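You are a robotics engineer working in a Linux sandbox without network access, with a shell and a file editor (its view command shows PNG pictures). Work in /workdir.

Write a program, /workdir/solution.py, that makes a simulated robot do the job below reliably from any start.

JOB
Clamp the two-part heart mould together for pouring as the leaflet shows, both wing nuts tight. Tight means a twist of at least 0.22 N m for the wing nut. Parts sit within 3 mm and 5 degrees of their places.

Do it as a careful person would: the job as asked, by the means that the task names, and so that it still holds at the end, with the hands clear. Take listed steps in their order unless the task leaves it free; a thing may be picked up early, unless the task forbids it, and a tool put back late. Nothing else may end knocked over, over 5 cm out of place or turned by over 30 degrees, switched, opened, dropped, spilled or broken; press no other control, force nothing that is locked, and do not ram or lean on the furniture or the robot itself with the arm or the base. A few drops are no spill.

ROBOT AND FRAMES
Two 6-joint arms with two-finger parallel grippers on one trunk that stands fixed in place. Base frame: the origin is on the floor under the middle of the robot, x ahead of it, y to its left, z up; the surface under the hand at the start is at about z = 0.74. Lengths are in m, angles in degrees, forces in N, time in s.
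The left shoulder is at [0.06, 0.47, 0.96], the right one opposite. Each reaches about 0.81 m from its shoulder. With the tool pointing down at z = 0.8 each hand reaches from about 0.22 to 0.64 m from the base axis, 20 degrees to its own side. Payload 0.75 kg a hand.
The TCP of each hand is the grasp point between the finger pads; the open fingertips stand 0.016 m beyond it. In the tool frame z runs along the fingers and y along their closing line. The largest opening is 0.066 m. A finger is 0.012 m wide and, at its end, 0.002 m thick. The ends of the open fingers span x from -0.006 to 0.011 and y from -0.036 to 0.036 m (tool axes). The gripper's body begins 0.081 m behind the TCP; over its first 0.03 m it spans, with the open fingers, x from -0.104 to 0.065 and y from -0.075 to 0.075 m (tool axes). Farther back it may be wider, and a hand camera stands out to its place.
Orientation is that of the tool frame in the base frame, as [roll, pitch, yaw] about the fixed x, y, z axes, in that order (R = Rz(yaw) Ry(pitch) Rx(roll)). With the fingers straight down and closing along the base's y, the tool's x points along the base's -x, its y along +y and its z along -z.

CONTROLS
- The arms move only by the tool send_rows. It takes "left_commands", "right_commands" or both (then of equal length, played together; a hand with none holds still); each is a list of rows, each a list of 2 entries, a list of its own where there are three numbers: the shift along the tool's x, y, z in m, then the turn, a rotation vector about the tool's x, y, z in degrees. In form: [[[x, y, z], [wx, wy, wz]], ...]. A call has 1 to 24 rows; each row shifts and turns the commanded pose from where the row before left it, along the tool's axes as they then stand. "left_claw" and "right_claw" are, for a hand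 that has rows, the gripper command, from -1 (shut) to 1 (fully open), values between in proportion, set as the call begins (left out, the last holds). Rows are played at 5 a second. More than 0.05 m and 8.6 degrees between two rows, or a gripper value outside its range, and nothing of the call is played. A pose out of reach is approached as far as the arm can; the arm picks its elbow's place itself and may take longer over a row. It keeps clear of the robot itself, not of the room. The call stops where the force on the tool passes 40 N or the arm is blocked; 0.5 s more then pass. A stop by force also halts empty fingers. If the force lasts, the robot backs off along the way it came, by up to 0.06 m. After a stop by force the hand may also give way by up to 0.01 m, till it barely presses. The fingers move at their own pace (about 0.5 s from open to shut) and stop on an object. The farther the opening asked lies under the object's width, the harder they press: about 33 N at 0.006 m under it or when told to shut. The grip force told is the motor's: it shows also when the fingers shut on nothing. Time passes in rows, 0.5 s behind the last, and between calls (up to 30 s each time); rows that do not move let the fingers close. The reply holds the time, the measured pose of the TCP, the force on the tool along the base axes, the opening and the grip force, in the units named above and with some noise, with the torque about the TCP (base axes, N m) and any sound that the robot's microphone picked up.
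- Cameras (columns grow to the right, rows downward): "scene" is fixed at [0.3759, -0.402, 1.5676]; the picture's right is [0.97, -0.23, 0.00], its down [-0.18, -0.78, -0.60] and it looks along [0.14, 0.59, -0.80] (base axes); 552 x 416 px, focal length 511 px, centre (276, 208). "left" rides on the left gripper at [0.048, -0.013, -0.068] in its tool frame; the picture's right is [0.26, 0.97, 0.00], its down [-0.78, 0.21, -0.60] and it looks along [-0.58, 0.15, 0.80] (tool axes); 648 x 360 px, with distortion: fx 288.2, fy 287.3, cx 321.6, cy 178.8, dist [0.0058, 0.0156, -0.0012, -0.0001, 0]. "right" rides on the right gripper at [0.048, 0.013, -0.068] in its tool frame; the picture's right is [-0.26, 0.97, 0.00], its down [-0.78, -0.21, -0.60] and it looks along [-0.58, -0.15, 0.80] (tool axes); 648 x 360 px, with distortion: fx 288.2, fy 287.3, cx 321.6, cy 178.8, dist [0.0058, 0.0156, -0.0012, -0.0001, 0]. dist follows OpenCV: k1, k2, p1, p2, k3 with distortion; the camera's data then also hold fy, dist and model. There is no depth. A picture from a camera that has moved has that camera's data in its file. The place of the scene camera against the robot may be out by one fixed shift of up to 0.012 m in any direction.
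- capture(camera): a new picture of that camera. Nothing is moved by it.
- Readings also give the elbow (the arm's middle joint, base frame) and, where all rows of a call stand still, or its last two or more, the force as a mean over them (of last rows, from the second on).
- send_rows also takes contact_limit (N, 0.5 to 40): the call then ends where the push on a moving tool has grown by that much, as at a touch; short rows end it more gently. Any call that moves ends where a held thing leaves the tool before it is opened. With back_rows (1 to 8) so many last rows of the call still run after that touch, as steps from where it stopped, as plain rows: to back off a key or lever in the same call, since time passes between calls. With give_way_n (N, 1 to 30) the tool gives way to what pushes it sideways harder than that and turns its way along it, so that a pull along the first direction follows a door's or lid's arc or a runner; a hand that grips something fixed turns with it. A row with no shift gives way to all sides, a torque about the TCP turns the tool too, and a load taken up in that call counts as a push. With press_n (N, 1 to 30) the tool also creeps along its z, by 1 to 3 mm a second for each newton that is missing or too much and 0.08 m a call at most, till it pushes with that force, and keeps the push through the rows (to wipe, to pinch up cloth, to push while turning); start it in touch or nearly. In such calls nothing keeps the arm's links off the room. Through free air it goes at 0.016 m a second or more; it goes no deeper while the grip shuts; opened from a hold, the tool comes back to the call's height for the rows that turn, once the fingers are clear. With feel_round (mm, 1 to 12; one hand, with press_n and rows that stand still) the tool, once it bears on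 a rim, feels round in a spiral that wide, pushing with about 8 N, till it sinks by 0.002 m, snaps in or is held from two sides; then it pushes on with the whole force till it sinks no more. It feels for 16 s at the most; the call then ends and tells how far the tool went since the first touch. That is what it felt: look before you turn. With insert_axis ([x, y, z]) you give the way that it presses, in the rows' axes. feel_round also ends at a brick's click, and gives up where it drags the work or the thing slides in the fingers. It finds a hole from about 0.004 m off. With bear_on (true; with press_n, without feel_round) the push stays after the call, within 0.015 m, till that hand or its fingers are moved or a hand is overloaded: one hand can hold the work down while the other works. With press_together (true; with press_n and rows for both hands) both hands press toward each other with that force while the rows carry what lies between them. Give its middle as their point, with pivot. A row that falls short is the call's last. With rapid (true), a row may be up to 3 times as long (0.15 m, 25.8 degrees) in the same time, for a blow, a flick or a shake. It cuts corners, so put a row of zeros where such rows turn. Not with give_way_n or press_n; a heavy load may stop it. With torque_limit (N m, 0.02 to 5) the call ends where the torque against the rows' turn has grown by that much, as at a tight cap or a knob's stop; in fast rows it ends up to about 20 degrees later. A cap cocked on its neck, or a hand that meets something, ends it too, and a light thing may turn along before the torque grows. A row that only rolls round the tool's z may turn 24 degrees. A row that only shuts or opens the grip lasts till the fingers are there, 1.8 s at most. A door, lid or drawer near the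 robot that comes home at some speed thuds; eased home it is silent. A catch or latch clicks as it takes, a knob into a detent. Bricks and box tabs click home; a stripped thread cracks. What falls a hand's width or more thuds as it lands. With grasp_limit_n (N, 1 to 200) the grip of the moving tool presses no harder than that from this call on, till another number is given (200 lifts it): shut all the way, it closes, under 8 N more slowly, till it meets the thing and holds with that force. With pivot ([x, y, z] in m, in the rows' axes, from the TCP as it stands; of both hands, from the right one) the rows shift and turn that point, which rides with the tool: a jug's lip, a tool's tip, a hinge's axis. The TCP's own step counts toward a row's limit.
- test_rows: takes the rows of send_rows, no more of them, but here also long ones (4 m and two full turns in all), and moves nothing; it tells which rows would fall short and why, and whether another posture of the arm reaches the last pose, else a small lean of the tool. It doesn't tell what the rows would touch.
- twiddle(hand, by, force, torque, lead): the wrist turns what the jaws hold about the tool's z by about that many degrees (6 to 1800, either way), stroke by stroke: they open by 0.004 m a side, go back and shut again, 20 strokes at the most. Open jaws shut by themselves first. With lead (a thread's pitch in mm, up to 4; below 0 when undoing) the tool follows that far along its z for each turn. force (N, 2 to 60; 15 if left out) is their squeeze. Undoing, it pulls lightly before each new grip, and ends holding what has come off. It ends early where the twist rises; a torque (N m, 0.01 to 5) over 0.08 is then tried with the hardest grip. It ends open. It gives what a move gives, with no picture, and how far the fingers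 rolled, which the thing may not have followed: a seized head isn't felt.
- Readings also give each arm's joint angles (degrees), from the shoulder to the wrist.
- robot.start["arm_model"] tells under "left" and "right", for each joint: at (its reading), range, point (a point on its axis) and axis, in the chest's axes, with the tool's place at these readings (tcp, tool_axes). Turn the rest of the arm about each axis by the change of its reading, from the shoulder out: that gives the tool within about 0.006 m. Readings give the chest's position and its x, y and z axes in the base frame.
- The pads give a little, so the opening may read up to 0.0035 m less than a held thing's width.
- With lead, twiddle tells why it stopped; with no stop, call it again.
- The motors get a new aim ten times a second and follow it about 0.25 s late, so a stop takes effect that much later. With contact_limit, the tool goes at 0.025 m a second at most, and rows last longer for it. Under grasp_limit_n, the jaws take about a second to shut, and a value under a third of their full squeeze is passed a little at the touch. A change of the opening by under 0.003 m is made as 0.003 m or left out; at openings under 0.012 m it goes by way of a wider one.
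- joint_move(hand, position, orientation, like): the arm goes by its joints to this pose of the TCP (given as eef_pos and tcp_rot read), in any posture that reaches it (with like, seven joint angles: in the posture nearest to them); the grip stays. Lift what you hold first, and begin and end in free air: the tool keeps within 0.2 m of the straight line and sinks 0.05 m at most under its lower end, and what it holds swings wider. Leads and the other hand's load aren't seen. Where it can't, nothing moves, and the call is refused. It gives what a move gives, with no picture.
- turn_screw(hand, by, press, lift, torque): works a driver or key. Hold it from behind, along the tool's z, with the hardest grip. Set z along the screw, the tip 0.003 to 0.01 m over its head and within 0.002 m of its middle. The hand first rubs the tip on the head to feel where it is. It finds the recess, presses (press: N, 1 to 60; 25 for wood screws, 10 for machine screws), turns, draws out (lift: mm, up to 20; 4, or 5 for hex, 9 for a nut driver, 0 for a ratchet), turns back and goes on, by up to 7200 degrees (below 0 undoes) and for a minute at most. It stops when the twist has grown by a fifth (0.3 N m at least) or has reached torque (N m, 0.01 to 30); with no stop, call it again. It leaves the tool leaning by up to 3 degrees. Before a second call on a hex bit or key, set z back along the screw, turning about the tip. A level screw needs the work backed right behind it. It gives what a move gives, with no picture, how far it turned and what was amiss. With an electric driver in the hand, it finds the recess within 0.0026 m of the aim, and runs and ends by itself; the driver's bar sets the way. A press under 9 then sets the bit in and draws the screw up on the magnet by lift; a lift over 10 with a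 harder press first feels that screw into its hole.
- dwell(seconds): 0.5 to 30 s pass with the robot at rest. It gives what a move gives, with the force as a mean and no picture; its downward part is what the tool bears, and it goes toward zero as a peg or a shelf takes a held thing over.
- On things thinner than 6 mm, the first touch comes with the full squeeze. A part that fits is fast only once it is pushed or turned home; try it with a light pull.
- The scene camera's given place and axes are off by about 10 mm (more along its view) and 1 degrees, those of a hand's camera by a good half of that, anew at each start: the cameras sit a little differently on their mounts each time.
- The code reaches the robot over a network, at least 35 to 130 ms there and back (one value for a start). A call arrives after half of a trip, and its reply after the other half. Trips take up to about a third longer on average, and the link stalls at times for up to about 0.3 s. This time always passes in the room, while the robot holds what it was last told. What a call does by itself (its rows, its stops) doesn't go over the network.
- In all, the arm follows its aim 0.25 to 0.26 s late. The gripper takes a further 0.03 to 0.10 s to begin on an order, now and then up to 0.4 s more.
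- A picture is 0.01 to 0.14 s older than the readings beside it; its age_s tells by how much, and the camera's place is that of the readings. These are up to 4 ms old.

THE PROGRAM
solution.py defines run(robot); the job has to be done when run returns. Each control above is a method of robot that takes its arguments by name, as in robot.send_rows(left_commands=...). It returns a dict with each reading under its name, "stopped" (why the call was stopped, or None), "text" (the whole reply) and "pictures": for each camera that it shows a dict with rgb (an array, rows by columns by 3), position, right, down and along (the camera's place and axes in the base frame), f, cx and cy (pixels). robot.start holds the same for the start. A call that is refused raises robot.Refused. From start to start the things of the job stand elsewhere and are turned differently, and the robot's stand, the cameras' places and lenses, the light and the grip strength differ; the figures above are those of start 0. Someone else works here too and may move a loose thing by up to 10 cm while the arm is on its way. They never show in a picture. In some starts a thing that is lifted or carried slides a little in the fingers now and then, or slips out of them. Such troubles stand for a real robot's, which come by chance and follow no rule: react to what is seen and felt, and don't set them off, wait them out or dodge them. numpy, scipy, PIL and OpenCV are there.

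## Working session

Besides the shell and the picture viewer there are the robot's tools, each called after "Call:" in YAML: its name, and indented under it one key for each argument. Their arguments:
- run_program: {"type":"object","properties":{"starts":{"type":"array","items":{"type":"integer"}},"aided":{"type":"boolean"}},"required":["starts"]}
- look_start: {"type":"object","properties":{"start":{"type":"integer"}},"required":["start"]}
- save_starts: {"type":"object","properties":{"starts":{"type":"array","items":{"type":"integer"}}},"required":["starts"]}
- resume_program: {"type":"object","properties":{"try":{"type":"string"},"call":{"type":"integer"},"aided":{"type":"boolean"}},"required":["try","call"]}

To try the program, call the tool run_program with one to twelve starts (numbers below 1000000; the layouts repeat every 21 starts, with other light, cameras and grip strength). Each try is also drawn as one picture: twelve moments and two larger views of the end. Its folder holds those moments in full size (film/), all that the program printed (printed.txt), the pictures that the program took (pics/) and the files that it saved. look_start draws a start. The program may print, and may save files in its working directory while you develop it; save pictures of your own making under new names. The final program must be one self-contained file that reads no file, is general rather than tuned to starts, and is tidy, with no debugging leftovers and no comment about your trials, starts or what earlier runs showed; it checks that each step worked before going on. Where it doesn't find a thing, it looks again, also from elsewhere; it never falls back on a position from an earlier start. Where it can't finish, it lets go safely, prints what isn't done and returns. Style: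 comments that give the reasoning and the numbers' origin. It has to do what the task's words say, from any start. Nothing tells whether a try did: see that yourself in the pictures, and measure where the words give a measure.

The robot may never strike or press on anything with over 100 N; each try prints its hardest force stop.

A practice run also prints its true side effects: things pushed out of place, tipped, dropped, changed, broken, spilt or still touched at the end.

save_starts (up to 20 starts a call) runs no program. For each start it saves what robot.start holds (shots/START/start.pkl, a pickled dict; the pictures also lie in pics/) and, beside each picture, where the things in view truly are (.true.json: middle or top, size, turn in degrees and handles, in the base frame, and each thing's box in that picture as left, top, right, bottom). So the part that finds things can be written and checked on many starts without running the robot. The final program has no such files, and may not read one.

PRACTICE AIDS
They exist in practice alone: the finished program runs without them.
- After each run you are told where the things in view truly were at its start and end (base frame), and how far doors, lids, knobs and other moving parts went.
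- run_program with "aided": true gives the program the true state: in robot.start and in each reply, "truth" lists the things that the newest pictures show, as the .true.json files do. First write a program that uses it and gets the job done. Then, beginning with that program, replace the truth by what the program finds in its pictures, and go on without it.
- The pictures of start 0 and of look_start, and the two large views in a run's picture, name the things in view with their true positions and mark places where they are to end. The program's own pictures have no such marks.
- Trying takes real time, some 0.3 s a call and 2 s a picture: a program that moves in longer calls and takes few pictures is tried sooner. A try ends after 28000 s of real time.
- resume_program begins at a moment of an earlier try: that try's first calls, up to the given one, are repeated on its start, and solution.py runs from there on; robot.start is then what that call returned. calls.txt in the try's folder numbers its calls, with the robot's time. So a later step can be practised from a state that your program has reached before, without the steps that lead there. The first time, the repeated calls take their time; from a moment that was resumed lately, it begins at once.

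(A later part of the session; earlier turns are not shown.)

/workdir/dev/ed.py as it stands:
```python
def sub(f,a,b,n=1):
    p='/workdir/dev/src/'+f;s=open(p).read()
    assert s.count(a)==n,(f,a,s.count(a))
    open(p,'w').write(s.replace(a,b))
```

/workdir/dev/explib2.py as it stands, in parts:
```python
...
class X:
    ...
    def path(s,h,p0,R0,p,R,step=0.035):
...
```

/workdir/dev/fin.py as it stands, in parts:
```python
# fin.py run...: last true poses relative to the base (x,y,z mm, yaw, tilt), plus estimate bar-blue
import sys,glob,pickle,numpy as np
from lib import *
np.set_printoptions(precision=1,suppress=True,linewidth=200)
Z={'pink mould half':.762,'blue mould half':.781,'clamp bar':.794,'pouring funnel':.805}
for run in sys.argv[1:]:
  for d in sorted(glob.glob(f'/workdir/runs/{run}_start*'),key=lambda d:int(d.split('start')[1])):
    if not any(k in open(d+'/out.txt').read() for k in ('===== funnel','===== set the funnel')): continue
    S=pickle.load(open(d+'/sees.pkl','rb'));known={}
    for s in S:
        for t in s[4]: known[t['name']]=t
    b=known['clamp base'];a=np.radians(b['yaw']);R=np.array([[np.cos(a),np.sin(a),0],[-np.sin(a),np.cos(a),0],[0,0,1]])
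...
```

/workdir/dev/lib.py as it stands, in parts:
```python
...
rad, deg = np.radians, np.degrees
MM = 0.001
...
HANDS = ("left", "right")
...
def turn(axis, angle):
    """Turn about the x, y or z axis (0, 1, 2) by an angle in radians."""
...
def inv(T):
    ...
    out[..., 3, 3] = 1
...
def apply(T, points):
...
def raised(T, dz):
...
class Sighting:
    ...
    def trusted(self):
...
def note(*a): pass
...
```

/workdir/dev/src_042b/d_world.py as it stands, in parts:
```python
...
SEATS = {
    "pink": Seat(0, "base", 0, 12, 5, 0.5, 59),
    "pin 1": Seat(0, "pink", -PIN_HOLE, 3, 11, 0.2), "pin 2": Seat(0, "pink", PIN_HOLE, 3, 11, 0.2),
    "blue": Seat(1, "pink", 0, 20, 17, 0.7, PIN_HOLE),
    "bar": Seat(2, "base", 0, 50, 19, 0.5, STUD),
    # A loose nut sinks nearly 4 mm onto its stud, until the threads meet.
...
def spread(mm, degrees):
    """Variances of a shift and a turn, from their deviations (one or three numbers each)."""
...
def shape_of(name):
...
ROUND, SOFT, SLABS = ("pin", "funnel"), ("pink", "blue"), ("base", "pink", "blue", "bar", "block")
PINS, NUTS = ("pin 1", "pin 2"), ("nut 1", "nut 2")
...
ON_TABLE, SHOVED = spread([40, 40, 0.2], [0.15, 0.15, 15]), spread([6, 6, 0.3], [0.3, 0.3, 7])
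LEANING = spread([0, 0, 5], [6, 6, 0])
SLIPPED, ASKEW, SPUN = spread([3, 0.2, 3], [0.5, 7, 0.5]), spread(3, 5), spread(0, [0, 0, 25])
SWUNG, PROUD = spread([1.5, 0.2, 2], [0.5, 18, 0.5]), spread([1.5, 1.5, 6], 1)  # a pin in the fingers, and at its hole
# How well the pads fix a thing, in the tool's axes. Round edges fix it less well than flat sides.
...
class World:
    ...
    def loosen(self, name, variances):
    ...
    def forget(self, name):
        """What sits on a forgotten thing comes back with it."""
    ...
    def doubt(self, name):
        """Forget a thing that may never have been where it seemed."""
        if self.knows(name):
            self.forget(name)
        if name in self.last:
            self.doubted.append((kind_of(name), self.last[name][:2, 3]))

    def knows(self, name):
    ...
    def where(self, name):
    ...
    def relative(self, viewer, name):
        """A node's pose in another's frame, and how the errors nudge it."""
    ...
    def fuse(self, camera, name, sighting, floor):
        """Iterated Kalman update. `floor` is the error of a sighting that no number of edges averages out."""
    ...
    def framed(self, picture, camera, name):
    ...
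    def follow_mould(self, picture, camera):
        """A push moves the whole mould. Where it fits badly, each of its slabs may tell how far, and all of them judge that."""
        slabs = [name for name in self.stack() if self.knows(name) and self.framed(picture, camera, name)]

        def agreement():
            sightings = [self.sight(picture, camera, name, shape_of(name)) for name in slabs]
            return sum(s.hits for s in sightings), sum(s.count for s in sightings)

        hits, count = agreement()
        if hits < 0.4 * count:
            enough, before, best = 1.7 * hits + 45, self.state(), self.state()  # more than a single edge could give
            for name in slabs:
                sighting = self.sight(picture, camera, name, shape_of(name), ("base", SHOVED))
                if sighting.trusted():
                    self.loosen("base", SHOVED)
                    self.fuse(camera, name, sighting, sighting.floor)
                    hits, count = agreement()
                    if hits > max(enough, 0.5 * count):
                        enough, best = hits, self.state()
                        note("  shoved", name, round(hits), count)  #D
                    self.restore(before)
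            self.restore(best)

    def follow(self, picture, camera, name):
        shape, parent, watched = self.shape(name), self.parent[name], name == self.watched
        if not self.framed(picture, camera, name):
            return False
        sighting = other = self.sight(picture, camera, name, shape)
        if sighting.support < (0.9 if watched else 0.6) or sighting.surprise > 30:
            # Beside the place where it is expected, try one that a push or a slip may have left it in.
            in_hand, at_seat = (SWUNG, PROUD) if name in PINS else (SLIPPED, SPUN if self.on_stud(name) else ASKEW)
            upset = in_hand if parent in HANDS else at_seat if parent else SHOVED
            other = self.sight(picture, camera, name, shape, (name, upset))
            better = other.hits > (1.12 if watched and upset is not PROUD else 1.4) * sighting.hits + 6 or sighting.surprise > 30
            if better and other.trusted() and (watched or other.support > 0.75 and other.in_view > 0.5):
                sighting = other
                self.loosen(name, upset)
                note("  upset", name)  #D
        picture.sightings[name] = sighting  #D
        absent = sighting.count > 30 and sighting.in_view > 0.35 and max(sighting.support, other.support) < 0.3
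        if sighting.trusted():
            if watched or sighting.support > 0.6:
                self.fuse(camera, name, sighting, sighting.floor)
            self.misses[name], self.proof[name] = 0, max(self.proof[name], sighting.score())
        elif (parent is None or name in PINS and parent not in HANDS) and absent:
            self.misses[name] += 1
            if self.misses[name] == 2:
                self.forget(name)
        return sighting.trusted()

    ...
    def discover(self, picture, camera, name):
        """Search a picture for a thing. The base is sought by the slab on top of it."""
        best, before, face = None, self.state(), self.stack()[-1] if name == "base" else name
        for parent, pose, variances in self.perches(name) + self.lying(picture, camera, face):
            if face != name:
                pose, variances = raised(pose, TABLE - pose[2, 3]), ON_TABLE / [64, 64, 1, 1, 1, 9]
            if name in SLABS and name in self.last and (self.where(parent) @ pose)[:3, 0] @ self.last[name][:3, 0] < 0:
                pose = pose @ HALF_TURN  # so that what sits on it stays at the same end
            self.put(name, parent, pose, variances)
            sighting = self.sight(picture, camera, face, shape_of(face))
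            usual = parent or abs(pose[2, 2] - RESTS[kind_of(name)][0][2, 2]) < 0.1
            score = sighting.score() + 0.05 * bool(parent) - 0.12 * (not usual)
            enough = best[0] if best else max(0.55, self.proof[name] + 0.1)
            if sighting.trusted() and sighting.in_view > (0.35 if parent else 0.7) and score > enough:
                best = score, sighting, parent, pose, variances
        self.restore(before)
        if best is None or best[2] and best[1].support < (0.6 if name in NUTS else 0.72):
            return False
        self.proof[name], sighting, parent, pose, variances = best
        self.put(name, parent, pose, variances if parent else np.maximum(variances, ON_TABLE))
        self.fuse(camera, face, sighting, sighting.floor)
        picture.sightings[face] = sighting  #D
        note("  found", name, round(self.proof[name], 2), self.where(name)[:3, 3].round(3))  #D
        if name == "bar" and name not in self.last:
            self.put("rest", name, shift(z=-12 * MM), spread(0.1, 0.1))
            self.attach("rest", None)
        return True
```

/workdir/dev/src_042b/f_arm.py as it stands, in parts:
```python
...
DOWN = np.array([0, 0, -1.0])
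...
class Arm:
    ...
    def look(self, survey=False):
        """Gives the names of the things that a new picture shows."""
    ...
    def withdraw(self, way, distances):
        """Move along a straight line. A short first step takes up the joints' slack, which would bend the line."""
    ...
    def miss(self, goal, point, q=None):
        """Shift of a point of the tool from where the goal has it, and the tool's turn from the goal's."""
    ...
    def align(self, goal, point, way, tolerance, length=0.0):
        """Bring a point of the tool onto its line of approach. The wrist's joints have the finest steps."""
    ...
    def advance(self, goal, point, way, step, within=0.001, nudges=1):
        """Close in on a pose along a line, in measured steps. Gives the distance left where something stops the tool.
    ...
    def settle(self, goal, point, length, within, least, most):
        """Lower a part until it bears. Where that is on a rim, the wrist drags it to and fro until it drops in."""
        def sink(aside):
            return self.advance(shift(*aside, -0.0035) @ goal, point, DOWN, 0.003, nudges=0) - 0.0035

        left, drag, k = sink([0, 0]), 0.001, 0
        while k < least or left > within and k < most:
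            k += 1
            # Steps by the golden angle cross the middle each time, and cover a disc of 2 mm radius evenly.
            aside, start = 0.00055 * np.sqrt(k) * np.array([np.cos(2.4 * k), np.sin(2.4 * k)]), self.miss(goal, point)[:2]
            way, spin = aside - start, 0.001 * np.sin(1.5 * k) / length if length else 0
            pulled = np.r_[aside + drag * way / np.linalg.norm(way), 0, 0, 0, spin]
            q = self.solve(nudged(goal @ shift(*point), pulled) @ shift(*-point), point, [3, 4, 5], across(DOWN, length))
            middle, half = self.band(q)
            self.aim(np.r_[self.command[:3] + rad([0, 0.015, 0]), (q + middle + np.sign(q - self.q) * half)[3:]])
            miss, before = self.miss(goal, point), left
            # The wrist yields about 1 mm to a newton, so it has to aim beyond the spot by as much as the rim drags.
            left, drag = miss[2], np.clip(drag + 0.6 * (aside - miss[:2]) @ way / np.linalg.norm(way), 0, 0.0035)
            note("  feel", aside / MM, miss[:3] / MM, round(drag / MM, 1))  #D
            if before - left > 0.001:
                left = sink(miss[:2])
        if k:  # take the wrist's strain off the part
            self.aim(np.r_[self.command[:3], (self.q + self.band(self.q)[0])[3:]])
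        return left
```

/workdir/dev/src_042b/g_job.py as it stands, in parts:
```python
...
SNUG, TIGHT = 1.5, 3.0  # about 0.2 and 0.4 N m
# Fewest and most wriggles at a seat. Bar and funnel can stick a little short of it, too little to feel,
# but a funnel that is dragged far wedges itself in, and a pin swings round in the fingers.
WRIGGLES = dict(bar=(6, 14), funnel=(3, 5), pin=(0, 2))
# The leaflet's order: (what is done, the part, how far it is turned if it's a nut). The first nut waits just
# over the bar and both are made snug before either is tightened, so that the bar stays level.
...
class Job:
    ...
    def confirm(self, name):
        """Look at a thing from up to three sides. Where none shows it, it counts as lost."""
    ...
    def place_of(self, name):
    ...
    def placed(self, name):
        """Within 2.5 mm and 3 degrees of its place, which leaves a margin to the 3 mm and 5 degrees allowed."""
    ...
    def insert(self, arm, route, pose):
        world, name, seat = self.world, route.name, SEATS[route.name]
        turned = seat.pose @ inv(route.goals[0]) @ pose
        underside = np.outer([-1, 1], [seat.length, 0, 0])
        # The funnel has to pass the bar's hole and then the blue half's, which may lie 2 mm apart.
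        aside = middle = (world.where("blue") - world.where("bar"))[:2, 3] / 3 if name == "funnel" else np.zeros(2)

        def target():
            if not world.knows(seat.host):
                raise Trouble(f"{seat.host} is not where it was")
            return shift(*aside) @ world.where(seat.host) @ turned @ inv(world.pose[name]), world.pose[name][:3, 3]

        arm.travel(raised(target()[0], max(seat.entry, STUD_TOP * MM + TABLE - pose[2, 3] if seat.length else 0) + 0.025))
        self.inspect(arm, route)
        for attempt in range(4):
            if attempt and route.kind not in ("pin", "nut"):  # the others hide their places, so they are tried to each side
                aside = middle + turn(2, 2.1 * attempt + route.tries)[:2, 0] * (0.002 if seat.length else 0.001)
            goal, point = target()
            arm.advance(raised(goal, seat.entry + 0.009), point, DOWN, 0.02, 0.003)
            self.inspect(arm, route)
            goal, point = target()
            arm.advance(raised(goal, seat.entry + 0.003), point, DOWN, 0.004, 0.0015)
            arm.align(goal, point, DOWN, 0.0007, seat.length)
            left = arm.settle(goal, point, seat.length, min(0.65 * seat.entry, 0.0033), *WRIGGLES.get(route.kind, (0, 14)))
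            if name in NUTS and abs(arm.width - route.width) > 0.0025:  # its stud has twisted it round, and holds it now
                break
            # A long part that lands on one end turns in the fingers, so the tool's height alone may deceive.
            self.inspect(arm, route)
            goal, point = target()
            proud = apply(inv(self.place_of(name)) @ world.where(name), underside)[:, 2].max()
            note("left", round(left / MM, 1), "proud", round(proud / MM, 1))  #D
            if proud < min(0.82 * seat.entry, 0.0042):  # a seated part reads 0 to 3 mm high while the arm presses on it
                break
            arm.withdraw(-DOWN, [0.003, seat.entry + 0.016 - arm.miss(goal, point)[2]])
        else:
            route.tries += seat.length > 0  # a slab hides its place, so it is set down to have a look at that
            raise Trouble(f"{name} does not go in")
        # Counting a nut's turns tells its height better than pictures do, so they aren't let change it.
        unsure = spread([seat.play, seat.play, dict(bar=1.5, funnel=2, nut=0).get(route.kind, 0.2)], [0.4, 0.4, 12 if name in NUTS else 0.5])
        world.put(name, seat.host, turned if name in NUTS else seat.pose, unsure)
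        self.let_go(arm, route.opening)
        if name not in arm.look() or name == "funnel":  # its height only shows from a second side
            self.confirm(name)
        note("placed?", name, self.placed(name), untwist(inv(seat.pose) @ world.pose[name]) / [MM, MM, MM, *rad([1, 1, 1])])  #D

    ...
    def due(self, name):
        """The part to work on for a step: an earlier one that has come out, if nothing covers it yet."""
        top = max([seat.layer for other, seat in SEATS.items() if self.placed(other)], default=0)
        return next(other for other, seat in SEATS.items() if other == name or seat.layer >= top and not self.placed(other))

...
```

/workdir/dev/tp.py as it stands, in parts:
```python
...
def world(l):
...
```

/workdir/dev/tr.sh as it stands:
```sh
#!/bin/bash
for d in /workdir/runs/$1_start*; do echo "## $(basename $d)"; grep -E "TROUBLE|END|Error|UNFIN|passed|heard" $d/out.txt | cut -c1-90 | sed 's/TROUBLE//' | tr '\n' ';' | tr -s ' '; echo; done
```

```bash
cd /workdir/dev; cp -r src src_043pre; cat > /tmp/e1.py <<'EOF'
import sys; sys.path.insert(0,'/workdir/dev')
from ed import sub
# --- pins
sub('d_world.py','''SWUNG, PROUD = spread([1.5, 0.2, 2], [0.5, 18, 0.5]), spread([1.5, 1.5, 6], 1)  # a pin in the fingers, and at its hole''',
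'''SWUNG, PROUD = spread(0.3, [0.5, 18, 0.5]), spread([1.5, 1.5, 6], 1)  # a pin in the fingers, and at its hole''')
sub('d_world.py','''    def follow(self, picture, camera, name):
        shape, parent, watched = self.shape(name), self.parent[name], name == self.watched
        if not self.framed(picture, camera, name):
            return False
''','''    def mistakable(self, camera, name):
        """A pin's hole can pass for the pin seen end on, and for the tip of one that is held close over it."""
        if name not in PINS or not self.knows("pink"):
            return False
        if self.parent[name] in HANDS:
            return (np.abs(self.relative("pink", name)[0][:3, 3]) < [0.045, 0.015, 0.031]).all()
        eye = self.relative(name, camera)[0][:3, 3] - shape_of(name).middle
        return self.parent[name] == "pink" and eye[2] > np.cos(rad(14)) * np.linalg.norm(eye)

    def follow(self, picture, camera, name):
        shape, parent, watched = self.shape(name), self.parent[name], name == self.watched
        if not self.framed(picture, camera, name) or self.mistakable(camera, name):
            return False
''')
sub('d_world.py','''        if sighting.trusted():
            if watched or sighting.support > 0.6:
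                self.fuse(camera, name, sighting, sighting.floor)
''','''        # The edges of a heart and of its hole bear out up to half of a pin that isn't there.
        shown = sighting.trusted() and (sighting.support > 0.6 or name not in PINS or parent != "pink")
        if shown:
            if watched or sighting.support > 0.6:
                self.fuse(camera, name, sighting, sighting.floor)
''')
sub('d_world.py','''                self.forget(name)
        return sighting.trusted()
''','''                self.forget(name)
        return shown
''')
sub('d_world.py','''            if sighting.trusted() and sighting.in_view > (0.35 if parent else 0.7) and score > enough:
''','''            if sighting.trusted() and sighting.in_view > (0.35 if parent else 0.7) and score > enough and not self.mistakable(camera, name):
''')
# --- settle
sub('f_arm.py','''        left, drag, k = sink([0, 0]), 0.001, 0
''','''        lowest = left = sink([0, 0])
        drag, k = 0.001, 0
''')
sub('f_arm.py','''            if before - left > 0.001:
                left = sink(miss[:2])
''','''            if before - left > 0.001:
                left = sink(miss[:2])
            if length and left < lowest - 0.001:  # a slab that has begun to enter is worth some more
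                lowest, most = left, max(most, k + 3)
''')
# --- job
sub('g_job.py','''# Fewest and most wriggles at a seat. Bar and funnel can stick a little short of it, too little to feel,
# but a funnel that is dragged far wedges itself in, and a pin swings round in the fingers.
WRIGGLES = dict(bar=(6, 14), funnel=(3, 5), pin=(0, 2))
''','''# How often a part is lowered onto its seat, the fewest and most wriggles each time, and how high it may then read (mm):
# a seated part reads up to 3 mm high while the arm presses on it. Bar and funnel can stick a little short, too little
# to feel. But long wriggling wedges the funnel in, swings a pin round in the fingers, and lets a half drag the mould along.
FITTING = dict(pink=(7, 0, 4, 4.1), blue=(7, 0, 5, 4.2), bar=(4, 6, 14, 4.2), funnel=(4, 3, 5, 4.2), pin=(1, 0, 2, 3.3), nut=(4, 0, 14, 3.3))
''')
sub('g_job.py','''        underside = np.outer([-1, 1], [seat.length, 0, 0])
''','''        underside, (attempts, *wriggles, highest) = np.outer([-1, 1], [seat.length, 0, 0]), FITTING[route.kind]
''')
sub('g_job.py','''        for attempt in range(4):
            if attempt and route.kind not in ("pin", "nut"):  # the others hide their places, so they are tried to each side
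                aside = middle + turn(2, 2.1 * attempt + route.tries)[:2, 0] * (0.002 if seat.length else 0.001)
            goal, point = target()
''','''        for attempt in range(attempts):
            goal, point = target()
''')
sub('g_job.py','''            arm.advance(raised(goal, seat.entry + 0.003), point, DOWN, 0.004, 0.0015)
            arm.align(goal, point, DOWN, 0.0007, seat.length)
            left = arm.settle(goal, point, seat.length, min(0.65 * seat.entry, 0.0033), *WRIGGLES.get(route.kind, (0, 14)))
''','''            arm.advance(raised(goal, seat.entry + (0.004 if seat.length else 0.003)), point, DOWN, 0.004, 0.0015)
            arm.align(goal, point, DOWN, 0.0007, seat.length)
            left = arm.settle(goal, point, seat.length, min(0.65 * seat.entry, 0.0033), *wriggles)
            if seat.length:
                world.loosen("base", DRAGGED)
''')
sub('g_job.py','''            proud = apply(inv(self.place_of(name)) @ world.where(name), underside)[:, 2].max()
            note("left", round(left / MM, 1), "proud", round(proud / MM, 1))  #D
            if proud < min(0.82 * seat.entry, 0.0042):  # a seated part reads 0 to 3 mm high while the arm presses on it
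                break
            arm.withdraw(-DOWN, [0.003, seat.entry + 0.016 - arm.miss(goal, point)[2]])
        else:
            route.tries += seat.length > 0  # a slab hides its place, so it is set down to have a look at that
''','''            ends = apply(inv(self.place_of(name)) @ world.where(name), underside)[:, 2]
            note("left", round(left / MM, 1), "proud", round(ends.max() / MM, 1), round(ends.min() / MM, 1))  #D
            if ends.max() < highest * MM:
                break
            arm.withdraw(-DOWN, [0.003, seat.entry + 0.016 - arm.miss(goal, point)[2]])
            if name not in NUTS:  # a large part hides its place, so it is tried all round, on a widening spiral
                aside = middle + turn(2, 2.4 * attempt + route.tries)[:2, 0] * ((1.2 + 0.2 * attempt) if seat.length else 1) * MM
            if name == "pink" and np.ptp(ends) > 0.003:  # its high end has landed on the fence
                aside = aside + 0.0015 * np.sign(ends[0] - ends[1]) * self.place_of(name)[:2, :2] @ (inv(seat.pose) @ turned)[:2, 0]
        else:
            if name in PINS:
                world.loosen(name, SWUNG / 4)
            route.tries += seat.length > 0  # a slab is set down, to have a look at its place
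''')
sub('g_job.py','''        if name not in arm.look() or name == "funnel":  # its height only shows from a second side
            self.confirm(name)
''','''        if name not in arm.look() or route.kind in ROUND or not self.placed(name):  # a round part's height only shows from a second side
            self.confirm(name)
''')
sub('g_job.py','''        top = max([seat.layer for other, seat in SEATS.items() if self.placed(other)], default=0)
''','''        top = max([seat.layer for other, seat in SEATS.items() if self.world.parent.get(other) == seat.host], default=0)
''')
sub('d_world.py','''LEANING = spread([0, 0, 5], [6, 6, 0])
''','''LEANING, DRAGGED = spread([0, 0, 5], [6, 6, 0]), spread([0.4, 0.4, 0], [0, 0, 0.25])
''')
EOF
python3 /tmp/e1.py; grep -n "ends\|aside" src/g_job.py
```

```text
20:DEAR = 30  # a route that costs more has the arm at the ends of its range
217:        aside = middle = (world.where("blue") - world.where("bar"))[:2, 3] / 3 if name == "funnel" else np.zeros(2)
222:            return shift(*aside) @ world.where(seat.host) @ turned @ inv(world.pose[name]), world.pose[name][:3, 3]
241:            ends = apply(inv(self.place_of(name)) @ world.where(name), underside)[:, 2]
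242:            note("left", round(left / MM, 1), "proud", round(ends.max() / MM, 1), round(ends.min() / MM, 1))  #D
243:            if ends.max() < highest * MM:
247:                aside = middle + turn(2, 2.4 * attempt + route.tries)[:2, 0] * ((1.2 + 0.2 * attempt) if seat.length else 1) * MM
248:            if name == "pink" and np.ptp(ends) > 0.003:  # its high end has landed on the fence
249:                aside = aside + 0.0015 * np.sign(ends[0] - ends[1]) * self.place_of(name)[:2, :2] @ (inv(seat.pose) @ turned)[:2, 0]
264:        """A route for a part. Where no grasp gets at it, a neighbour is put aside, or else the part is dragged."""
270:                if apart < 0.022 and (aside := Route(world, other, world.where(other))).cost < DEAR:
271:                    return aside
297:    def put(self, aside=False):
304:        pose, rest = route.destination(aside or route.tries > 2)
399:        ends = [touch - 15, *np.arange(touch + 85, end, 100), end] if slowly else [end]
400:        for k, angle in enumerate(ends):
456:                    self.put(aside=self.route.name != part)
475:                    self.put(aside=True)
```

```bash
cd /workdir/dev; python3 - <<'EOF'
from ed import sub
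sub('g_job.py','''np.sign(ends[0] - ends[1]) * self.place_of(name)[:2, :2] @ (inv(seat.pose) @ turned)[:2, 0]''','''np.sign(ends[0] - ends[1]) * world.where(name)[:2, 0]''')
EOF
./mk.py tr=10 n=1400; python3 -c "import lib"; python3 -m pyflakes src/../lib.py 2>&1 | head
```

```text
python3.13: No module named pyflakes
```

Call:
run_program:
  starts: [97,139,87,150,91,84,86,88,95,92,100,103]
  aided: true

```text
start 97: the program ran to its end; ended at 1131 s after 1066 calls; force stops 0; side effects: none; picture: runs/043_start97/film.png
truly, at the start (base frame, m): clamp base middle [0.514, 0.023, 0.774], turned -102.0 degrees; pink mould half middle [0.45, 0.192, 0.75], turned 10.0 degrees; core pin middle [0.529, -0.233, 0.765], turned -87.0 degrees; core pin middle [0.531, -0.273, 0.765], turned -87.0 degrees; blue mould half middle [0.596, 0.22, 0.749], turned 99.0 degrees; clamp bar middle [0.647, -0.066, 0.756], turned -75.0 degrees; pouring funnel middle [0.365, -0.132, 0.765], turned 170.0 degrees; wing nut middle [0.599, -0.305, 0.748], turned -99.0 degrees; wing nut middle [0.451, -0.209, 0.748], turned 173.0 degrees; parts block middle [0.531, -0.278, 0.75], turned -87.0 degrees; cottage ridge beam middle [0.514, 0.361, 0.746], turned -90.0 degrees; clamp bar rest middle [0.647, -0.066, 0.746], turned -75.0 degrees
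truly, at the end (base frame, m): clamp base middle [0.518, 0.022, 0.774], turned -99.0 degrees; pink mould half middle [0.518, 0.023, 0.762], turned -99.0 degrees; blue mould half middle [0.52, 0.023, 0.781], turned 81.0 degrees; clamp bar middle [0.518, 0.023, 0.794], turned -99.0 degrees; pouring funnel middle [0.52, 0.023, 0.805], turned -167.0 degrees; wing nut middle [0.531, 0.099, 0.808], turned 94.0 degrees; wing nut middle [0.505, -0.055, 0.808], turned 160.0 degrees; parts block middle [0.531, -0.276, 0.75], turned -87.0 degrees

start 139: the program ran to its end; ended at 950 s after 835 calls; force stops 0; side effects: none; picture: runs/043_start139/film.png
truly, at the start (base frame, m): clamp base middle [0.514, 0.022, 0.774], turned -102.0 degrees; pink mould half middle [0.45, 0.191, 0.75], turned 10.0 degrees; core pin middle [0.529, -0.233, 0.765], turned -87.0 degrees; core pin middle [0.531, -0.273, 0.765], turned -87.0 degrees; blue mould half middle [0.596, 0.22, 0.749], turned 99.0 degrees; clamp bar middle [0.647, -0.066, 0.756], turned -75.0 degrees; pouring funnel middle [0.365, -0.132, 0.765], turned 170.0 degrees; wing nut middle [0.599, -0.305, 0.748], turned -99.0 degrees; wing nut middle [0.451, -0.209, 0.748], turned 173.0 degrees; parts block middle [0.531, -0.278, 0.75], turned -87.0 degrees; clamp bar rest middle [0.647, -0.066, 0.746], turned -75.0 degrees
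truly, at the end (base frame, m): clamp base middle [0.514, 0.022, 0.774], turned -102.0 degrees; pink mould half middle [0.514, 0.022, 0.762], turned -102.0 degrees; blue mould half middle [0.514, 0.023, 0.781], turned -102.0 degrees; clamp bar middle [0.514, 0.023, 0.794], turned -102.0 degrees; pouring funnel middle [0.514, 0.023, 0.805], turned 51.0 degrees; wing nut middle [0.531, 0.098, 0.808], turned 138.0 degrees; wing nut middle [0.497, -0.054, 0.808], turned 41.0 degrees; cottage ridge beam middle [0.514, 0.36, 0.746], turned -90.0 degrees; parts block middle [0.529, -0.277, 0.75], turned -86.0 degrees

start 87: the program ran to its end; ended at 837 s after 739 calls; force stops 0; side effects: none; picture: runs/043_start87/film.png
truly, at the start (base frame, m): clamp base middle [0.517, -0.01, 0.774], turned -98.0 degrees; pink mould half middle [0.462, 0.203, 0.75], turned -45.0 degrees; core pin middle [0.527, -0.202, 0.765], turned -100.0 degrees; core pin middle [0.521, -0.242, 0.765], turned -100.0 degrees; blue mould half middle [0.631, 0.205, 0.749], turned -57.0 degrees; clamp bar middle [0.639, -0.15, 0.756], turned -100.0 degrees; pouring funnel middle [0.409, -0.296, 0.765], turned -106.0 degrees; wing nut middle [0.347, -0.038, 0.748], turned -55.0 degrees; wing nut middle [0.349, -0.163, 0.748], turned 63.0 degrees; parts block middle [0.52, -0.247, 0.75], turned -100.0 degrees; clamp bar rest middle [0.639, -0.15, 0.746], turned -100.0 degrees
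truly, at the end (base frame, m): clamp base middle [0.518, -0.011, 0.774], turned -99.0 degrees; pink mould half middle [0.519, -0.01, 0.762], turned -99.0 degrees; blue mould half middle [0.519, -0.01, 0.781], turned 80.0 degrees; clamp bar middle [0.519, -0.01, 0.794], turned -99.0 degrees; pouring funnel middle [0.519, -0.01, 0.805], turned 114.0 degrees; wing nut middle [0.505, -0.088, 0.808], turned 120.0 degrees; wing nut middle [0.531, 0.066, 0.808], turned -45.0 degrees; cottage roof slab middle [0.514, 0.383, 0.754], turned 90.0 degrees; cottage ridge beam middle [0.514, 0.31, 0.746], turned -90.0 degrees; parts block middle [0.52, -0.245, 0.75], turned -100.0 degrees

start 150: the program ran to its end; ended at 991 s after 814 calls; force stops 0; side effects: none; picture: runs/043_start150/film.png
truly, at the start (base frame, m): clamp base middle [0.517, -0.01, 0.774], turned -98.0 degrees; pink mould half middle [0.462, 0.203, 0.75], turned -45.0 degrees; core pin middle [0.527, -0.202, 0.765], turned -100.0 degrees; core pin middle [0.521, -0.242, 0.765], turned -100.0 degrees; blue mould half middle [0.631, 0.205, 0.749], turned -57.0 degrees; clamp bar middle [0.639, -0.15, 0.756], turned -100.0 degrees; pouring funnel middle [0.409, -0.296, 0.765], turned -106.0 degrees; wing nut middle [0.347, -0.038, 0.748], turned -55.0 degrees; wing nut middle [0.349, -0.163, 0.748], turned 63.0 degrees; parts block middle [0.52, -0.247, 0.75], turned -100.0 degrees; clamp bar rest middle [0.639, -0.15, 0.746], turned -100.0 degrees
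truly, at the end (base frame, m): clamp base middle [0.518, -0.011, 0.774], turned -98.0 degrees; pink mould half middle [0.519, -0.01, 0.762], turned 82.0 degrees; blue mould half middle [0.519, -0.01, 0.781], turned 82.0 degrees; clamp bar middle [0.519, -0.01, 0.794], turned -98.0 degrees; pouring funnel middle [0.519, -0.009, 0.805], turned 134.0 degrees; wing nut middle [0.507, -0.088, 0.808], turned 161.0 degrees; wing nut middle [0.529, 0.066, 0.808], turned 130.0 degrees; cottage roof slab middle [0.514, 0.383, 0.754], turned 90.0 degrees; cottage ridge beam middle [0.514, 0.31, 0.746], turned -90.0 degrees; parts block middle [0.519, -0.247, 0.75], turned -99.0 degrees

start 91: the program ran to its end; ended at 949 s after 823 calls; force stops 0; side effects: none; picture: runs/043_start91/film.png
truly, at the start (base frame, m): clamp base middle [0.418, -0.045, 0.774], turned -172.0 degrees; pink mould half middle [0.37, 0.135, 0.75], turned -149.0 degrees; core pin middle [0.579, -0.237, 0.765], turned -90.0 degrees; core pin middle [0.579, -0.277, 0.765], turned -90.0 degrees; blue mould half middle [0.595, 0.164, 0.749], turned 116.0 degrees; clamp bar middle [0.623, -0.094, 0.756], turned -124.0 degrees; pouring funnel middle [0.43, -0.352, 0.765], turned 59.0 degrees; wing nut middle [0.657, -0.341, 0.748], turned 27.0 degrees; wing nut middle [0.443, -0.162, 0.748], turned -89.0 degrees; parts block middle [0.579, -0.282, 0.75], turned -90.0 degrees; cottage ridge beam middle [0.514, 0.311, 0.746], turned -90.0 degrees; clamp bar rest middle [0.623, -0.094, 0.746], turned -124.0 degrees; cottage roof slab middle [0.514, 0.383, 0.754], turned 90.0 degrees
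truly, at the end (base frame, m): clamp base middle [0.418, -0.045, 0.774], turned -172.0 degrees; pink mould half middle [0.418, -0.044, 0.762], turned -172.0 degrees; core pin middle [0.388, -0.048, 0.772], turned -52.0 degrees; blue mould half middle [0.419, -0.043, 0.781], turned 8.0 degrees; clamp bar middle [0.419, -0.044, 0.794], turned -172.0 degrees; wing nut middle [0.341, -0.056, 0.808], turned -152.0 degrees; cottage base middle [0.519, 0.598, 0.752], turned -90.0 degrees; parts block middle [0.58, -0.283, 0.75], turned -90.0 degrees

start 84: the program ran to its end; ended at 1009 s after 927 calls; force stops 0; side effects: none; picture: runs/043_start84/film.png
truly, at the start (base frame, m): clamp base middle [0.487, 0.135, 0.774], turned -87.0 degrees; pink mould half middle [0.378, 0.087, 0.75], turned 82.0 degrees; core pin middle [0.553, -0.101, 0.765], turned -107.0 degrees; core pin middle [0.541, -0.139, 0.765], turned -107.0 degrees; blue mould half middle [0.559, 0.323, 0.749], turned 8.0 degrees; clamp bar middle [0.589, 0.068, 0.756], turned -93.0 degrees; pouring funnel middle [0.425, -0.075, 0.765], turned 125.0 degrees; wing nut middle [0.352, -0.028, 0.748], turned -154.0 degrees; wing nut middle [0.645, -0.176, 0.748], turned 172.0 degrees; clamp bar rest middle [0.589, 0.068, 0.746], turned -93.0 degrees; parts block middle [0.54, -0.144, 0.75], turned -107.0 degrees
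truly, at the end (base frame, m): clamp base middle [0.486, 0.134, 0.774], turned -88.0 degrees; pink mould half middle [0.487, 0.134, 0.762], turned 92.0 degrees; blue mould half middle [0.488, 0.133, 0.781], turned -89.0 degrees; clamp bar middle [0.487, 0.134, 0.794], turned -88.0 degrees; pouring funnel middle [0.488, 0.133, 0.805], turned 69.0 degrees; wing nut middle [0.488, 0.056, 0.808], turned 62.0 degrees; wing nut middle [0.484, 0.212, 0.808], turned 119.0 degrees; cottage ridge beam middle [0.514, 0.51, 0.746], turned -90.0 degrees; cottage roof slab middle [0.514, 0.583, 0.754], turned 90.0 degrees

start 86: the program ran to its end; ended at 957 s after 832 calls; force stops 0; side effects: none; picture: runs/043_start86/film.png
truly, at the start (base frame, m): clamp base middle [0.436, -0.011, 0.774], turned 83.0 degrees; pink mould half middle [0.456, 0.248, 0.75], turned 79.0 degrees; core pin middle [0.579, -0.12, 0.765], turned -91.0 degrees; core pin middle [0.578, -0.16, 0.765], turned -91.0 degrees; blue mould half middle [0.608, 0.273, 0.749], turned 77.0 degrees; clamp bar middle [0.577, 0.028, 0.756], turned -116.0 degrees; pouring funnel middle [0.441, -0.223, 0.765], turned 131.0 degrees; wing nut middle [0.503, -0.336, 0.748], turned 156.0 degrees; wing nut middle [0.284, -0.036, 0.748], turned -170.0 degrees; parts block middle [0.578, -0.165, 0.75], turned -91.0 degrees; clamp bar rest middle [0.577, 0.028, 0.746], turned -116.0 degrees
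truly, at the end (base frame, m): clamp base middle [0.436, -0.012, 0.774], turned 82.0 degrees; pink mould half middle [0.437, -0.012, 0.762], turned -98.0 degrees; blue mould half middle [0.437, -0.012, 0.781], turned 82.0 degrees; clamp bar middle [0.436, -0.011, 0.794], turned -98.0 degrees; pouring funnel middle [0.437, -0.011, 0.805], turned 7.0 degrees; wing nut middle [0.447, 0.066, 0.808], turned -108.0 degrees; wing nut middle [0.425, -0.089, 0.808], turned -78.0 degrees; cottage ridge beam middle [0.514, 0.41, 0.746], turned -90.0 degrees

start 88: the program ran to its end; ended at 883 s after 797 calls; force stops 0; side effects: none; picture: runs/043_start88/film.png
truly, at the start (base frame, m): clamp base middle [0.362, -0.111, 0.774], turned 174.0 degrees; pink mould half middle [0.449, 0.196, 0.75], turned -87.0 degrees; core pin middle [0.517, -0.26, 0.765], turned -77.0 degrees; blue mould half middle [0.576, 0.112, 0.749], turned 131.0 degrees; clamp bar middle [0.622, -0.165, 0.756], turned -81.0 degrees; pouring funnel middle [0.389, -0.241, 0.765], turned -139.0 degrees; wing nut middle [0.43, 0.02, 0.748], turned 6.0 degrees; wing nut middle [0.513, -0.383, 0.748], turned -99.0 degrees; parts block middle [0.518, -0.265, 0.75], turned -77.0 degrees; cottage ridge beam middle [0.514, 0.31, 0.746], turned -90.0 degrees; clamp bar rest middle [0.622, -0.165, 0.746], turned -81.0 degrees; cottage roof slab middle [0.514, 0.383, 0.754], turned 90.0 degrees; cottage roof heart middle [0.649, 0.322, 0.764], turned -90.0 degrees
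truly, at the end (base frame, m): clamp base middle [0.361, -0.111, 0.774], turned 174.0 degrees; pink mould half middle [0.361, -0.11, 0.762], turned 174.0 degrees; core pin middle [0.33, -0.107, 0.772], turned 173.0 degrees; blue mould half middle [0.36, -0.111, 0.781], turned -7.0 degrees; clamp bar middle [0.361, -0.111, 0.794], turned 173.0 degrees; pouring funnel middle [0.36, -0.111, 0.805], turned -81.0 degrees; wing nut middle [0.439, -0.12, 0.808], turned 0.0 degrees; wing nut middle [0.284, -0.102, 0.808], turned 103.0 degrees; cottage roof slab middle [0.514, 0.462, 0.754], turned -90.0 degrees; parts block middle [0.52, -0.265, 0.75], turned -77.0 degrees; cottage base middle [0.519, 0.597, 0.752], turned -90.0 degrees

start 95: the program ran to its end; ended at 934 s after 809 calls; force stops 0; side effects: none; picture: runs/043_start95/film.png
truly, at the start (base frame, m): clamp base middle [0.355, -0.049, 0.774], turned -2.0 degrees; pink mould half middle [0.386, 0.21, 0.75], turned -65.0 degrees; core pin middle [0.555, -0.235, 0.765], turned -108.0 degrees; core pin middle [0.542, -0.273, 0.765], turned -108.0 degrees; blue mould half middle [0.582, 0.161, 0.749], turned -79.0 degrees; clamp bar middle [0.64, -0.089, 0.756], turned -60.0 degrees; pouring funnel middle [0.519, -0.097, 0.765], turned 137.0 degrees; wing nut middle [0.451, -0.277, 0.748], turned -62.0 degrees; wing nut middle [0.68, -0.271, 0.748], turned 127.0 degrees; parts block middle [0.54, -0.277, 0.75], turned -108.0 degrees; cottage ridge beam middle [0.514, 0.31, 0.746], turned -90.0 degrees; clamp bar rest middle [0.64, -0.089, 0.746], turned -60.0 degrees; cottage roof slab middle [0.514, 0.383, 0.754], turned 90.0 degrees
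truly, at the end (base frame, m): clamp base middle [0.354, -0.049, 0.774], turned -2.0 degrees; core pin middle [0.324, -0.048, 0.772], turned 81.0 degrees; core pin middle [0.386, -0.05, 0.772], turned 124.0 degrees; blue mould half middle [0.356, -0.049, 0.781], turned -2.0 degrees; clamp bar middle [0.355, -0.049, 0.794], turned 178.0 degrees; pouring funnel middle [0.356, -0.048, 0.805], turned 162.0 degrees; wing nut middle [0.276, -0.046, 0.808], turned -62.0 degrees; wing nut middle [0.432, -0.052, 0.808], turned 13.0 degrees; cottage roof slab middle [0.514, 0.462, 0.754], turned -90.0 degrees; cottage roof slab middle [0.514, 0.383, 0.754], turned 90.0 degrees; cottage ridge beam middle [0.514, 0.31, 0.746], turned -90.0 degrees; cottage base middle [0.519, 0.597, 0.752], turned -90.0 degrees; parts block middle [0.541, -0.277, 0.75], turned -109.0 degrees

start 92: the program ran to its end; ended at 856 s after 717 calls; force stops 0; side effects: none; picture: runs/043_start92/film.png
truly, at the start (base frame, m): clamp base middle [0.426, -0.04, 0.774], turned 153.0 degrees; pink mould half middle [0.415, 0.114, 0.75], turned 166.0 degrees; core pin middle [0.579, -0.177, 0.765], turned -90.0 degrees; blue mould half middle [0.578, 0.226, 0.749], turned 20.0 degrees; clamp bar middle [0.601, 0.068, 0.756], turned -94.0 degrees; pouring funnel middle [0.329, -0.248, 0.765], turned 82.0 degrees; wing nut middle [0.507, -0.243, 0.748], turned 73.0 degrees; wing nut middle [0.656, -0.195, 0.748], turned -44.0 degrees; parts block middle [0.579, -0.182, 0.75], turned -90.0 degrees; clamp bar rest middle [0.601, 0.068, 0.746], turned -94.0 degrees
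truly, at the end (base frame, m): clamp base middle [0.426, -0.039, 0.774], turned 153.0 degrees; pink mould half middle [0.427, -0.04, 0.762], turned 153.0 degrees; blue mould half middle [0.425, -0.039, 0.781], turned -27.0 degrees; clamp bar middle [0.426, -0.039, 0.794], turned -27.0 degrees; pouring funnel middle [0.426, -0.039, 0.805], turned -32.0 degrees; wing nut middle [0.357, -0.004, 0.808], turned 15.0 degrees; wing nut middle [0.496, -0.074, 0.808], turned 163.0 degrees; cottage ridge beam middle [0.514, 0.41, 0.746], turned -90.0 degrees; cottage roof slab middle [0.514, 0.483, 0.754], turned 90.0 degrees; cottage roof slab middle [0.514, 0.562, 0.754], turned -90.0 degrees

start 100: the program ran to its end; ended at 949 s after 856 calls; force stops 0; side effects: none; picture: runs/043_start100/film.png
truly, at the start (base frame, m): clamp base middle [0.431, -0.055, 0.774], turned 174.0 degrees; pink mould half middle [0.325, 0.265, 0.75], turned -2.0 degrees; core pin middle [0.532, -0.174, 0.765], turned -89.0 degrees; core pin middle [0.533, -0.214, 0.765], turned -89.0 degrees; blue mould half middle [0.558, 0.266, 0.749], turned -139.0 degrees; clamp bar middle [0.624, 0.011, 0.756], turned -79.0 degrees; pouring funnel middle [0.559, -0.353, 0.765], turned 66.0 degrees; wing nut middle [0.627, -0.181, 0.748], turned 127.0 degrees; wing nut middle [0.726, -0.24, 0.748], turned -56.0 degrees; parts block middle [0.533, -0.219, 0.75], turned -89.0 degrees
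truly, at the end (base frame, m): clamp base middle [0.431, -0.054, 0.774], turned 174.0 degrees; pink mould half middle [0.431, -0.054, 0.762], turned 174.0 degrees; blue mould half middle [0.43, -0.053, 0.781], turned -6.0 degrees; clamp bar middle [0.431, -0.054, 0.794], turned 174.0 degrees; pouring funnel middle [0.431, -0.053, 0.805], turned -113.0 degrees; wing nut middle [0.509, -0.062, 0.808], turned 95.0 degrees; wing nut middle [0.354, -0.047, 0.808], turned -97.0 degrees; cottage roof slab middle [0.514, 0.433, 0.754], turned 90.0 degrees; cottage ridge beam middle [0.514, 0.36, 0.746], turned -90.0 degrees; parts block middle [0.532, -0.219, 0.75], turned -89.0 degrees

start 103: the program ran to its end; ended at 875 s after 743 calls; force stops 0; side effects: none; picture: runs/043_start103/film.png
truly, at the start (base frame, m): clamp base middle [0.363, -0.12, 0.774], turned 32.0 degrees; pink mould half middle [0.316, 0.07, 0.75], turned 165.0 degrees; core pin middle [0.616, -0.215, 0.765], turned -90.0 degrees; core pin middle [0.617, -0.255, 0.765], turned -90.0 degrees; blue mould half middle [0.492, 0.172, 0.749], turned 163.0 degrees; clamp bar middle [0.626, -0.009, 0.756], turned -97.0 degrees; pouring funnel middle [0.322, -0.256, 0.765], turned 6.0 degrees; wing nut middle [0.45, -0.365, 0.748], turned 49.0 degrees; wing nut middle [0.526, -0.276, 0.748], turned 177.0 degrees; parts block middle [0.617, -0.26, 0.75], turned -90.0 degrees
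truly, at the end (base frame, m): clamp base middle [0.363, -0.121, 0.774], turned 31.0 degrees; pink mould half middle [0.363, -0.12, 0.762], turned -149.0 degrees; blue mould half middle [0.363, -0.12, 0.781], turned 31.0 degrees; clamp bar middle [0.362, -0.121, 0.794], turned 31.0 degrees; pouring funnel middle [0.363, -0.12, 0.805], turned 119.0 degrees; wing nut middle [0.296, -0.161, 0.808], turned -20.0 degrees; wing nut middle [0.43, -0.081, 0.808], turned 10.0 degrees
```

```bash
cd /workdir/dev; ./tr.sh 043; python3 fin.py 043; python3 pins.py 043; python3 t7.py 043 | cut -c1-200
```

```text
## 043_start100
 856 END t=949.1 real=2301;
## 043_start103
 26 pink does not show; 741 END t=875.0 real=2049;
## 043_start139
 833 END t=950.5 real=2163;
## 043_start150
 349 bar slipped out; 814 END t=991.0 real=2300;
## 043_start84
 863 funnel does not go in; 927 END t=1009.1 real=2501;
## 043_start86
 341 nut 1 slipped out; 832 END t=956.9 real=2267;
## 043_start87
 736 END t=836.7 real=2069;
## 043_start88
 60 pink does not show; 67 pink is not where it was; 797 END t=882.6 real=2090;
## 043_start91
 536 stopped (right hand): the held thing left the tool; the commanded pose is now; 541 nut 2 has shifted in the fingers; 754 funnel does not show; 760 funnel is not where it was; 821 END t=948.6 real=2201;
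## 043_start92
 717 END t=856.3 real=1995;
## 043_start95
 235 missed bar; 809 END t=934.4 real=2382;
## 043_start97
1063 END t=1130.9 real=2682;
043_start84 pink[0. 1. 0.]0 blue[1.1 2.  0. ]0 clam[0. 1. 0.]0 pour[1.1 2.  0. ]0 est [-0.8 -0.7] [-2.  -2.5] [0.5 0.5] D 3.9
043_start86 pink[ 0.1 -1.   0. ]0 blue[ 0.1 -1.   0. ]0 clam[1.  0.1 0. ]0 pour[ 1.1 -0.9  0. ]0 est [-0.4 -0.5] [-1. -1.] [1.1 0.1] D 2.4
043_start87 pink[-1.1  0.8  0. ]0 blue[-1.1  0.8  0. ]0 clam[-1.1  0.8  0. ]0 pour[-1.1  0.8  0. ]0 est [-0.3 -0. ] [ 1.4 -1.4] [ 0.8 -0.5] D 1.1
043_start88 pink[ 0.1 -1.   0. ]0 blue[1.  0.1 0. ]0 clam[0. 0. 0.]0 pour[1.  0.1 0. ]0 est [-0.5  0.6] [-3.2 -0.3] [-0.6 -0.5] D 2.6
043_start91 pink[-0.1 -1.   0. ]0 blue[-1.3 -1.8  0. ]0 clam[-1.1 -0.9  0. ]0 pour[-1.3 -1.8  0. ]0 est [0.4 0.5] [1.4 2.1] [0.3 0.6] D 1.9
043_start92 pink[-1.3  0.4  0. ]0 blue[0.9 0.5 0. ]0 clam[0. 0. 0.]0 pour[0. 0. 0.]0 est [-0.5  0.3] [ 0.9 -0.1] [ 1.1 -0.6] D 0.6
043_start95 pink[1. 0. 0.]0 blue[2.  0.1 0. ]0 clam[1. 0. 0.]0 pour[2.  1.1 0. ]0 est [ 0.7 -0.4] [ 2.2 -0.5] [-0.5  0.1] D 2.8
043_start97 pink[-1.  -0.2  0. ]0 blue[-1.3  1.8  0. ]0 clam[-1.  -0.2  0. ]0 pour[-1.3  1.8  0. ]0 est [-0.1 -0.6] [ 1.1 -1.9] [ 0.9 -0.3] D 1.7
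043_start100 pink[0. 0. 0.]0 blue[ 1.1 -0.9  0. ]0 clam[0. 0. 0.]0 pour[ 0.1 -1.   0. ]0 est [ 0.4 -0.8] [ 2.  -2.8] [ 0.2 -0.9] D 2.6
043_start103 pink[0.5 0.9 0. ]0 blue[0.5 0.9 0. ]0 clam[-0.9  0.5  0. ]0 pour[0.5 0.9 0. ]0 est [ 0.2 -0.1] [0.5 0.8] [-0.8  0. ] D 1.5
043_start139 pink[0. 0. 0.]0 blue[-1.  -0.2  0. ]0 clam[-1.  -0.2  0. ]0 pour[-1.  -0.2  0. ]0 est [-0.2 -0.3] [-0.2  0.4] [ 0.9 -0.5] D 1.4
043_start150 pink[-1.1  0.9  0. ]0 blue[-1.1  0.9  0. ]0 clam[-1.1  0.9  0. ]0 pour[-2.1  0.7  0. ]0 est [ 0.1 -0.3] [ 0.6 -0.5] [ 0.6 -0.4] D 0.1
043_start100 327:[-30.  -1.  10.]t5 308:[32. -1. 10.]t5
043_start103 308:[-31.  -1.  10.]t0 328:[31.  1. 10.]t0
043_start139 832:[-31.  -0.  10.]t0 832:[31. -1. 10.]t0
043_start150 586:[-31.  -0.  10.]t0 586:[30.  0. 10.]t0
043_start84 304:[-31.  -0.  10.]t5 505:[30. -1. 10.]t6
043_start86 831:[-30.   1.  10.]t0 831:[31.  0. 10.]t0
043_start87 284:[-31.  -0.  10.]t1 507:[31. -0. 10.]t0
043_start88 796:[31.  0. 10.]t2 796:[-31.   1.  10.]t2
043_start91 820:[-30.   0.  10.]t4 820:[31. -0. 10.]t4
043_start92 319:[-31.  -0.  10.]t1 319:[31.  0. 10.]t0
043_start95 808:[31.  0. 10.]t0 808:[-31.  -0.  10.]t0
043_start97 431:[-30.  -1.  10.]t0 663:[31. -0. 10.]t1
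## pink
0 043 | 0:1/2
2 043 | 0:2/2
3 043 | 2:1/2
3 043 | 4:6/4
4 043 | 0:2/2
7 043 | 0:1/2
8 043 | 1:2/2
11 043 | 0:2/2
13 043 | 0:2/3
13 043 | 4:7/9 0:2/2
16 043 | 0:2/2
19 043 | 0:1/1
## blue
0 043 | 0:1/1
2 043 | 0:1/1
3 043 | 0:0/1
3 043 | 0:0/1 | 0:0/1
4 043 | 1:0/1
7 043 | 5:2/1
8 043 | 5:12/8 0:1/1
11 043 | 0:2/1
13 043 | 1:1/2
13 043 | 5:10/6 5:11/11 5:11/12 1:1/1
16 043 | 4:0/1
19 043 | 0:1/0
## bar
0 043 | 6:1/2
2 043 | 6:1/2
3 043 | 6:1/2
3 043 | 6:1/3
4 043 | 6:0/1
7 043 | 6:1/1
8 043 | 6:1/2
11 043 | 6:0/1
13 043 | 6:1/2
13 043 | 6:2/3
16 043 | 6:0/1
19 043 | 6:-0/1
```

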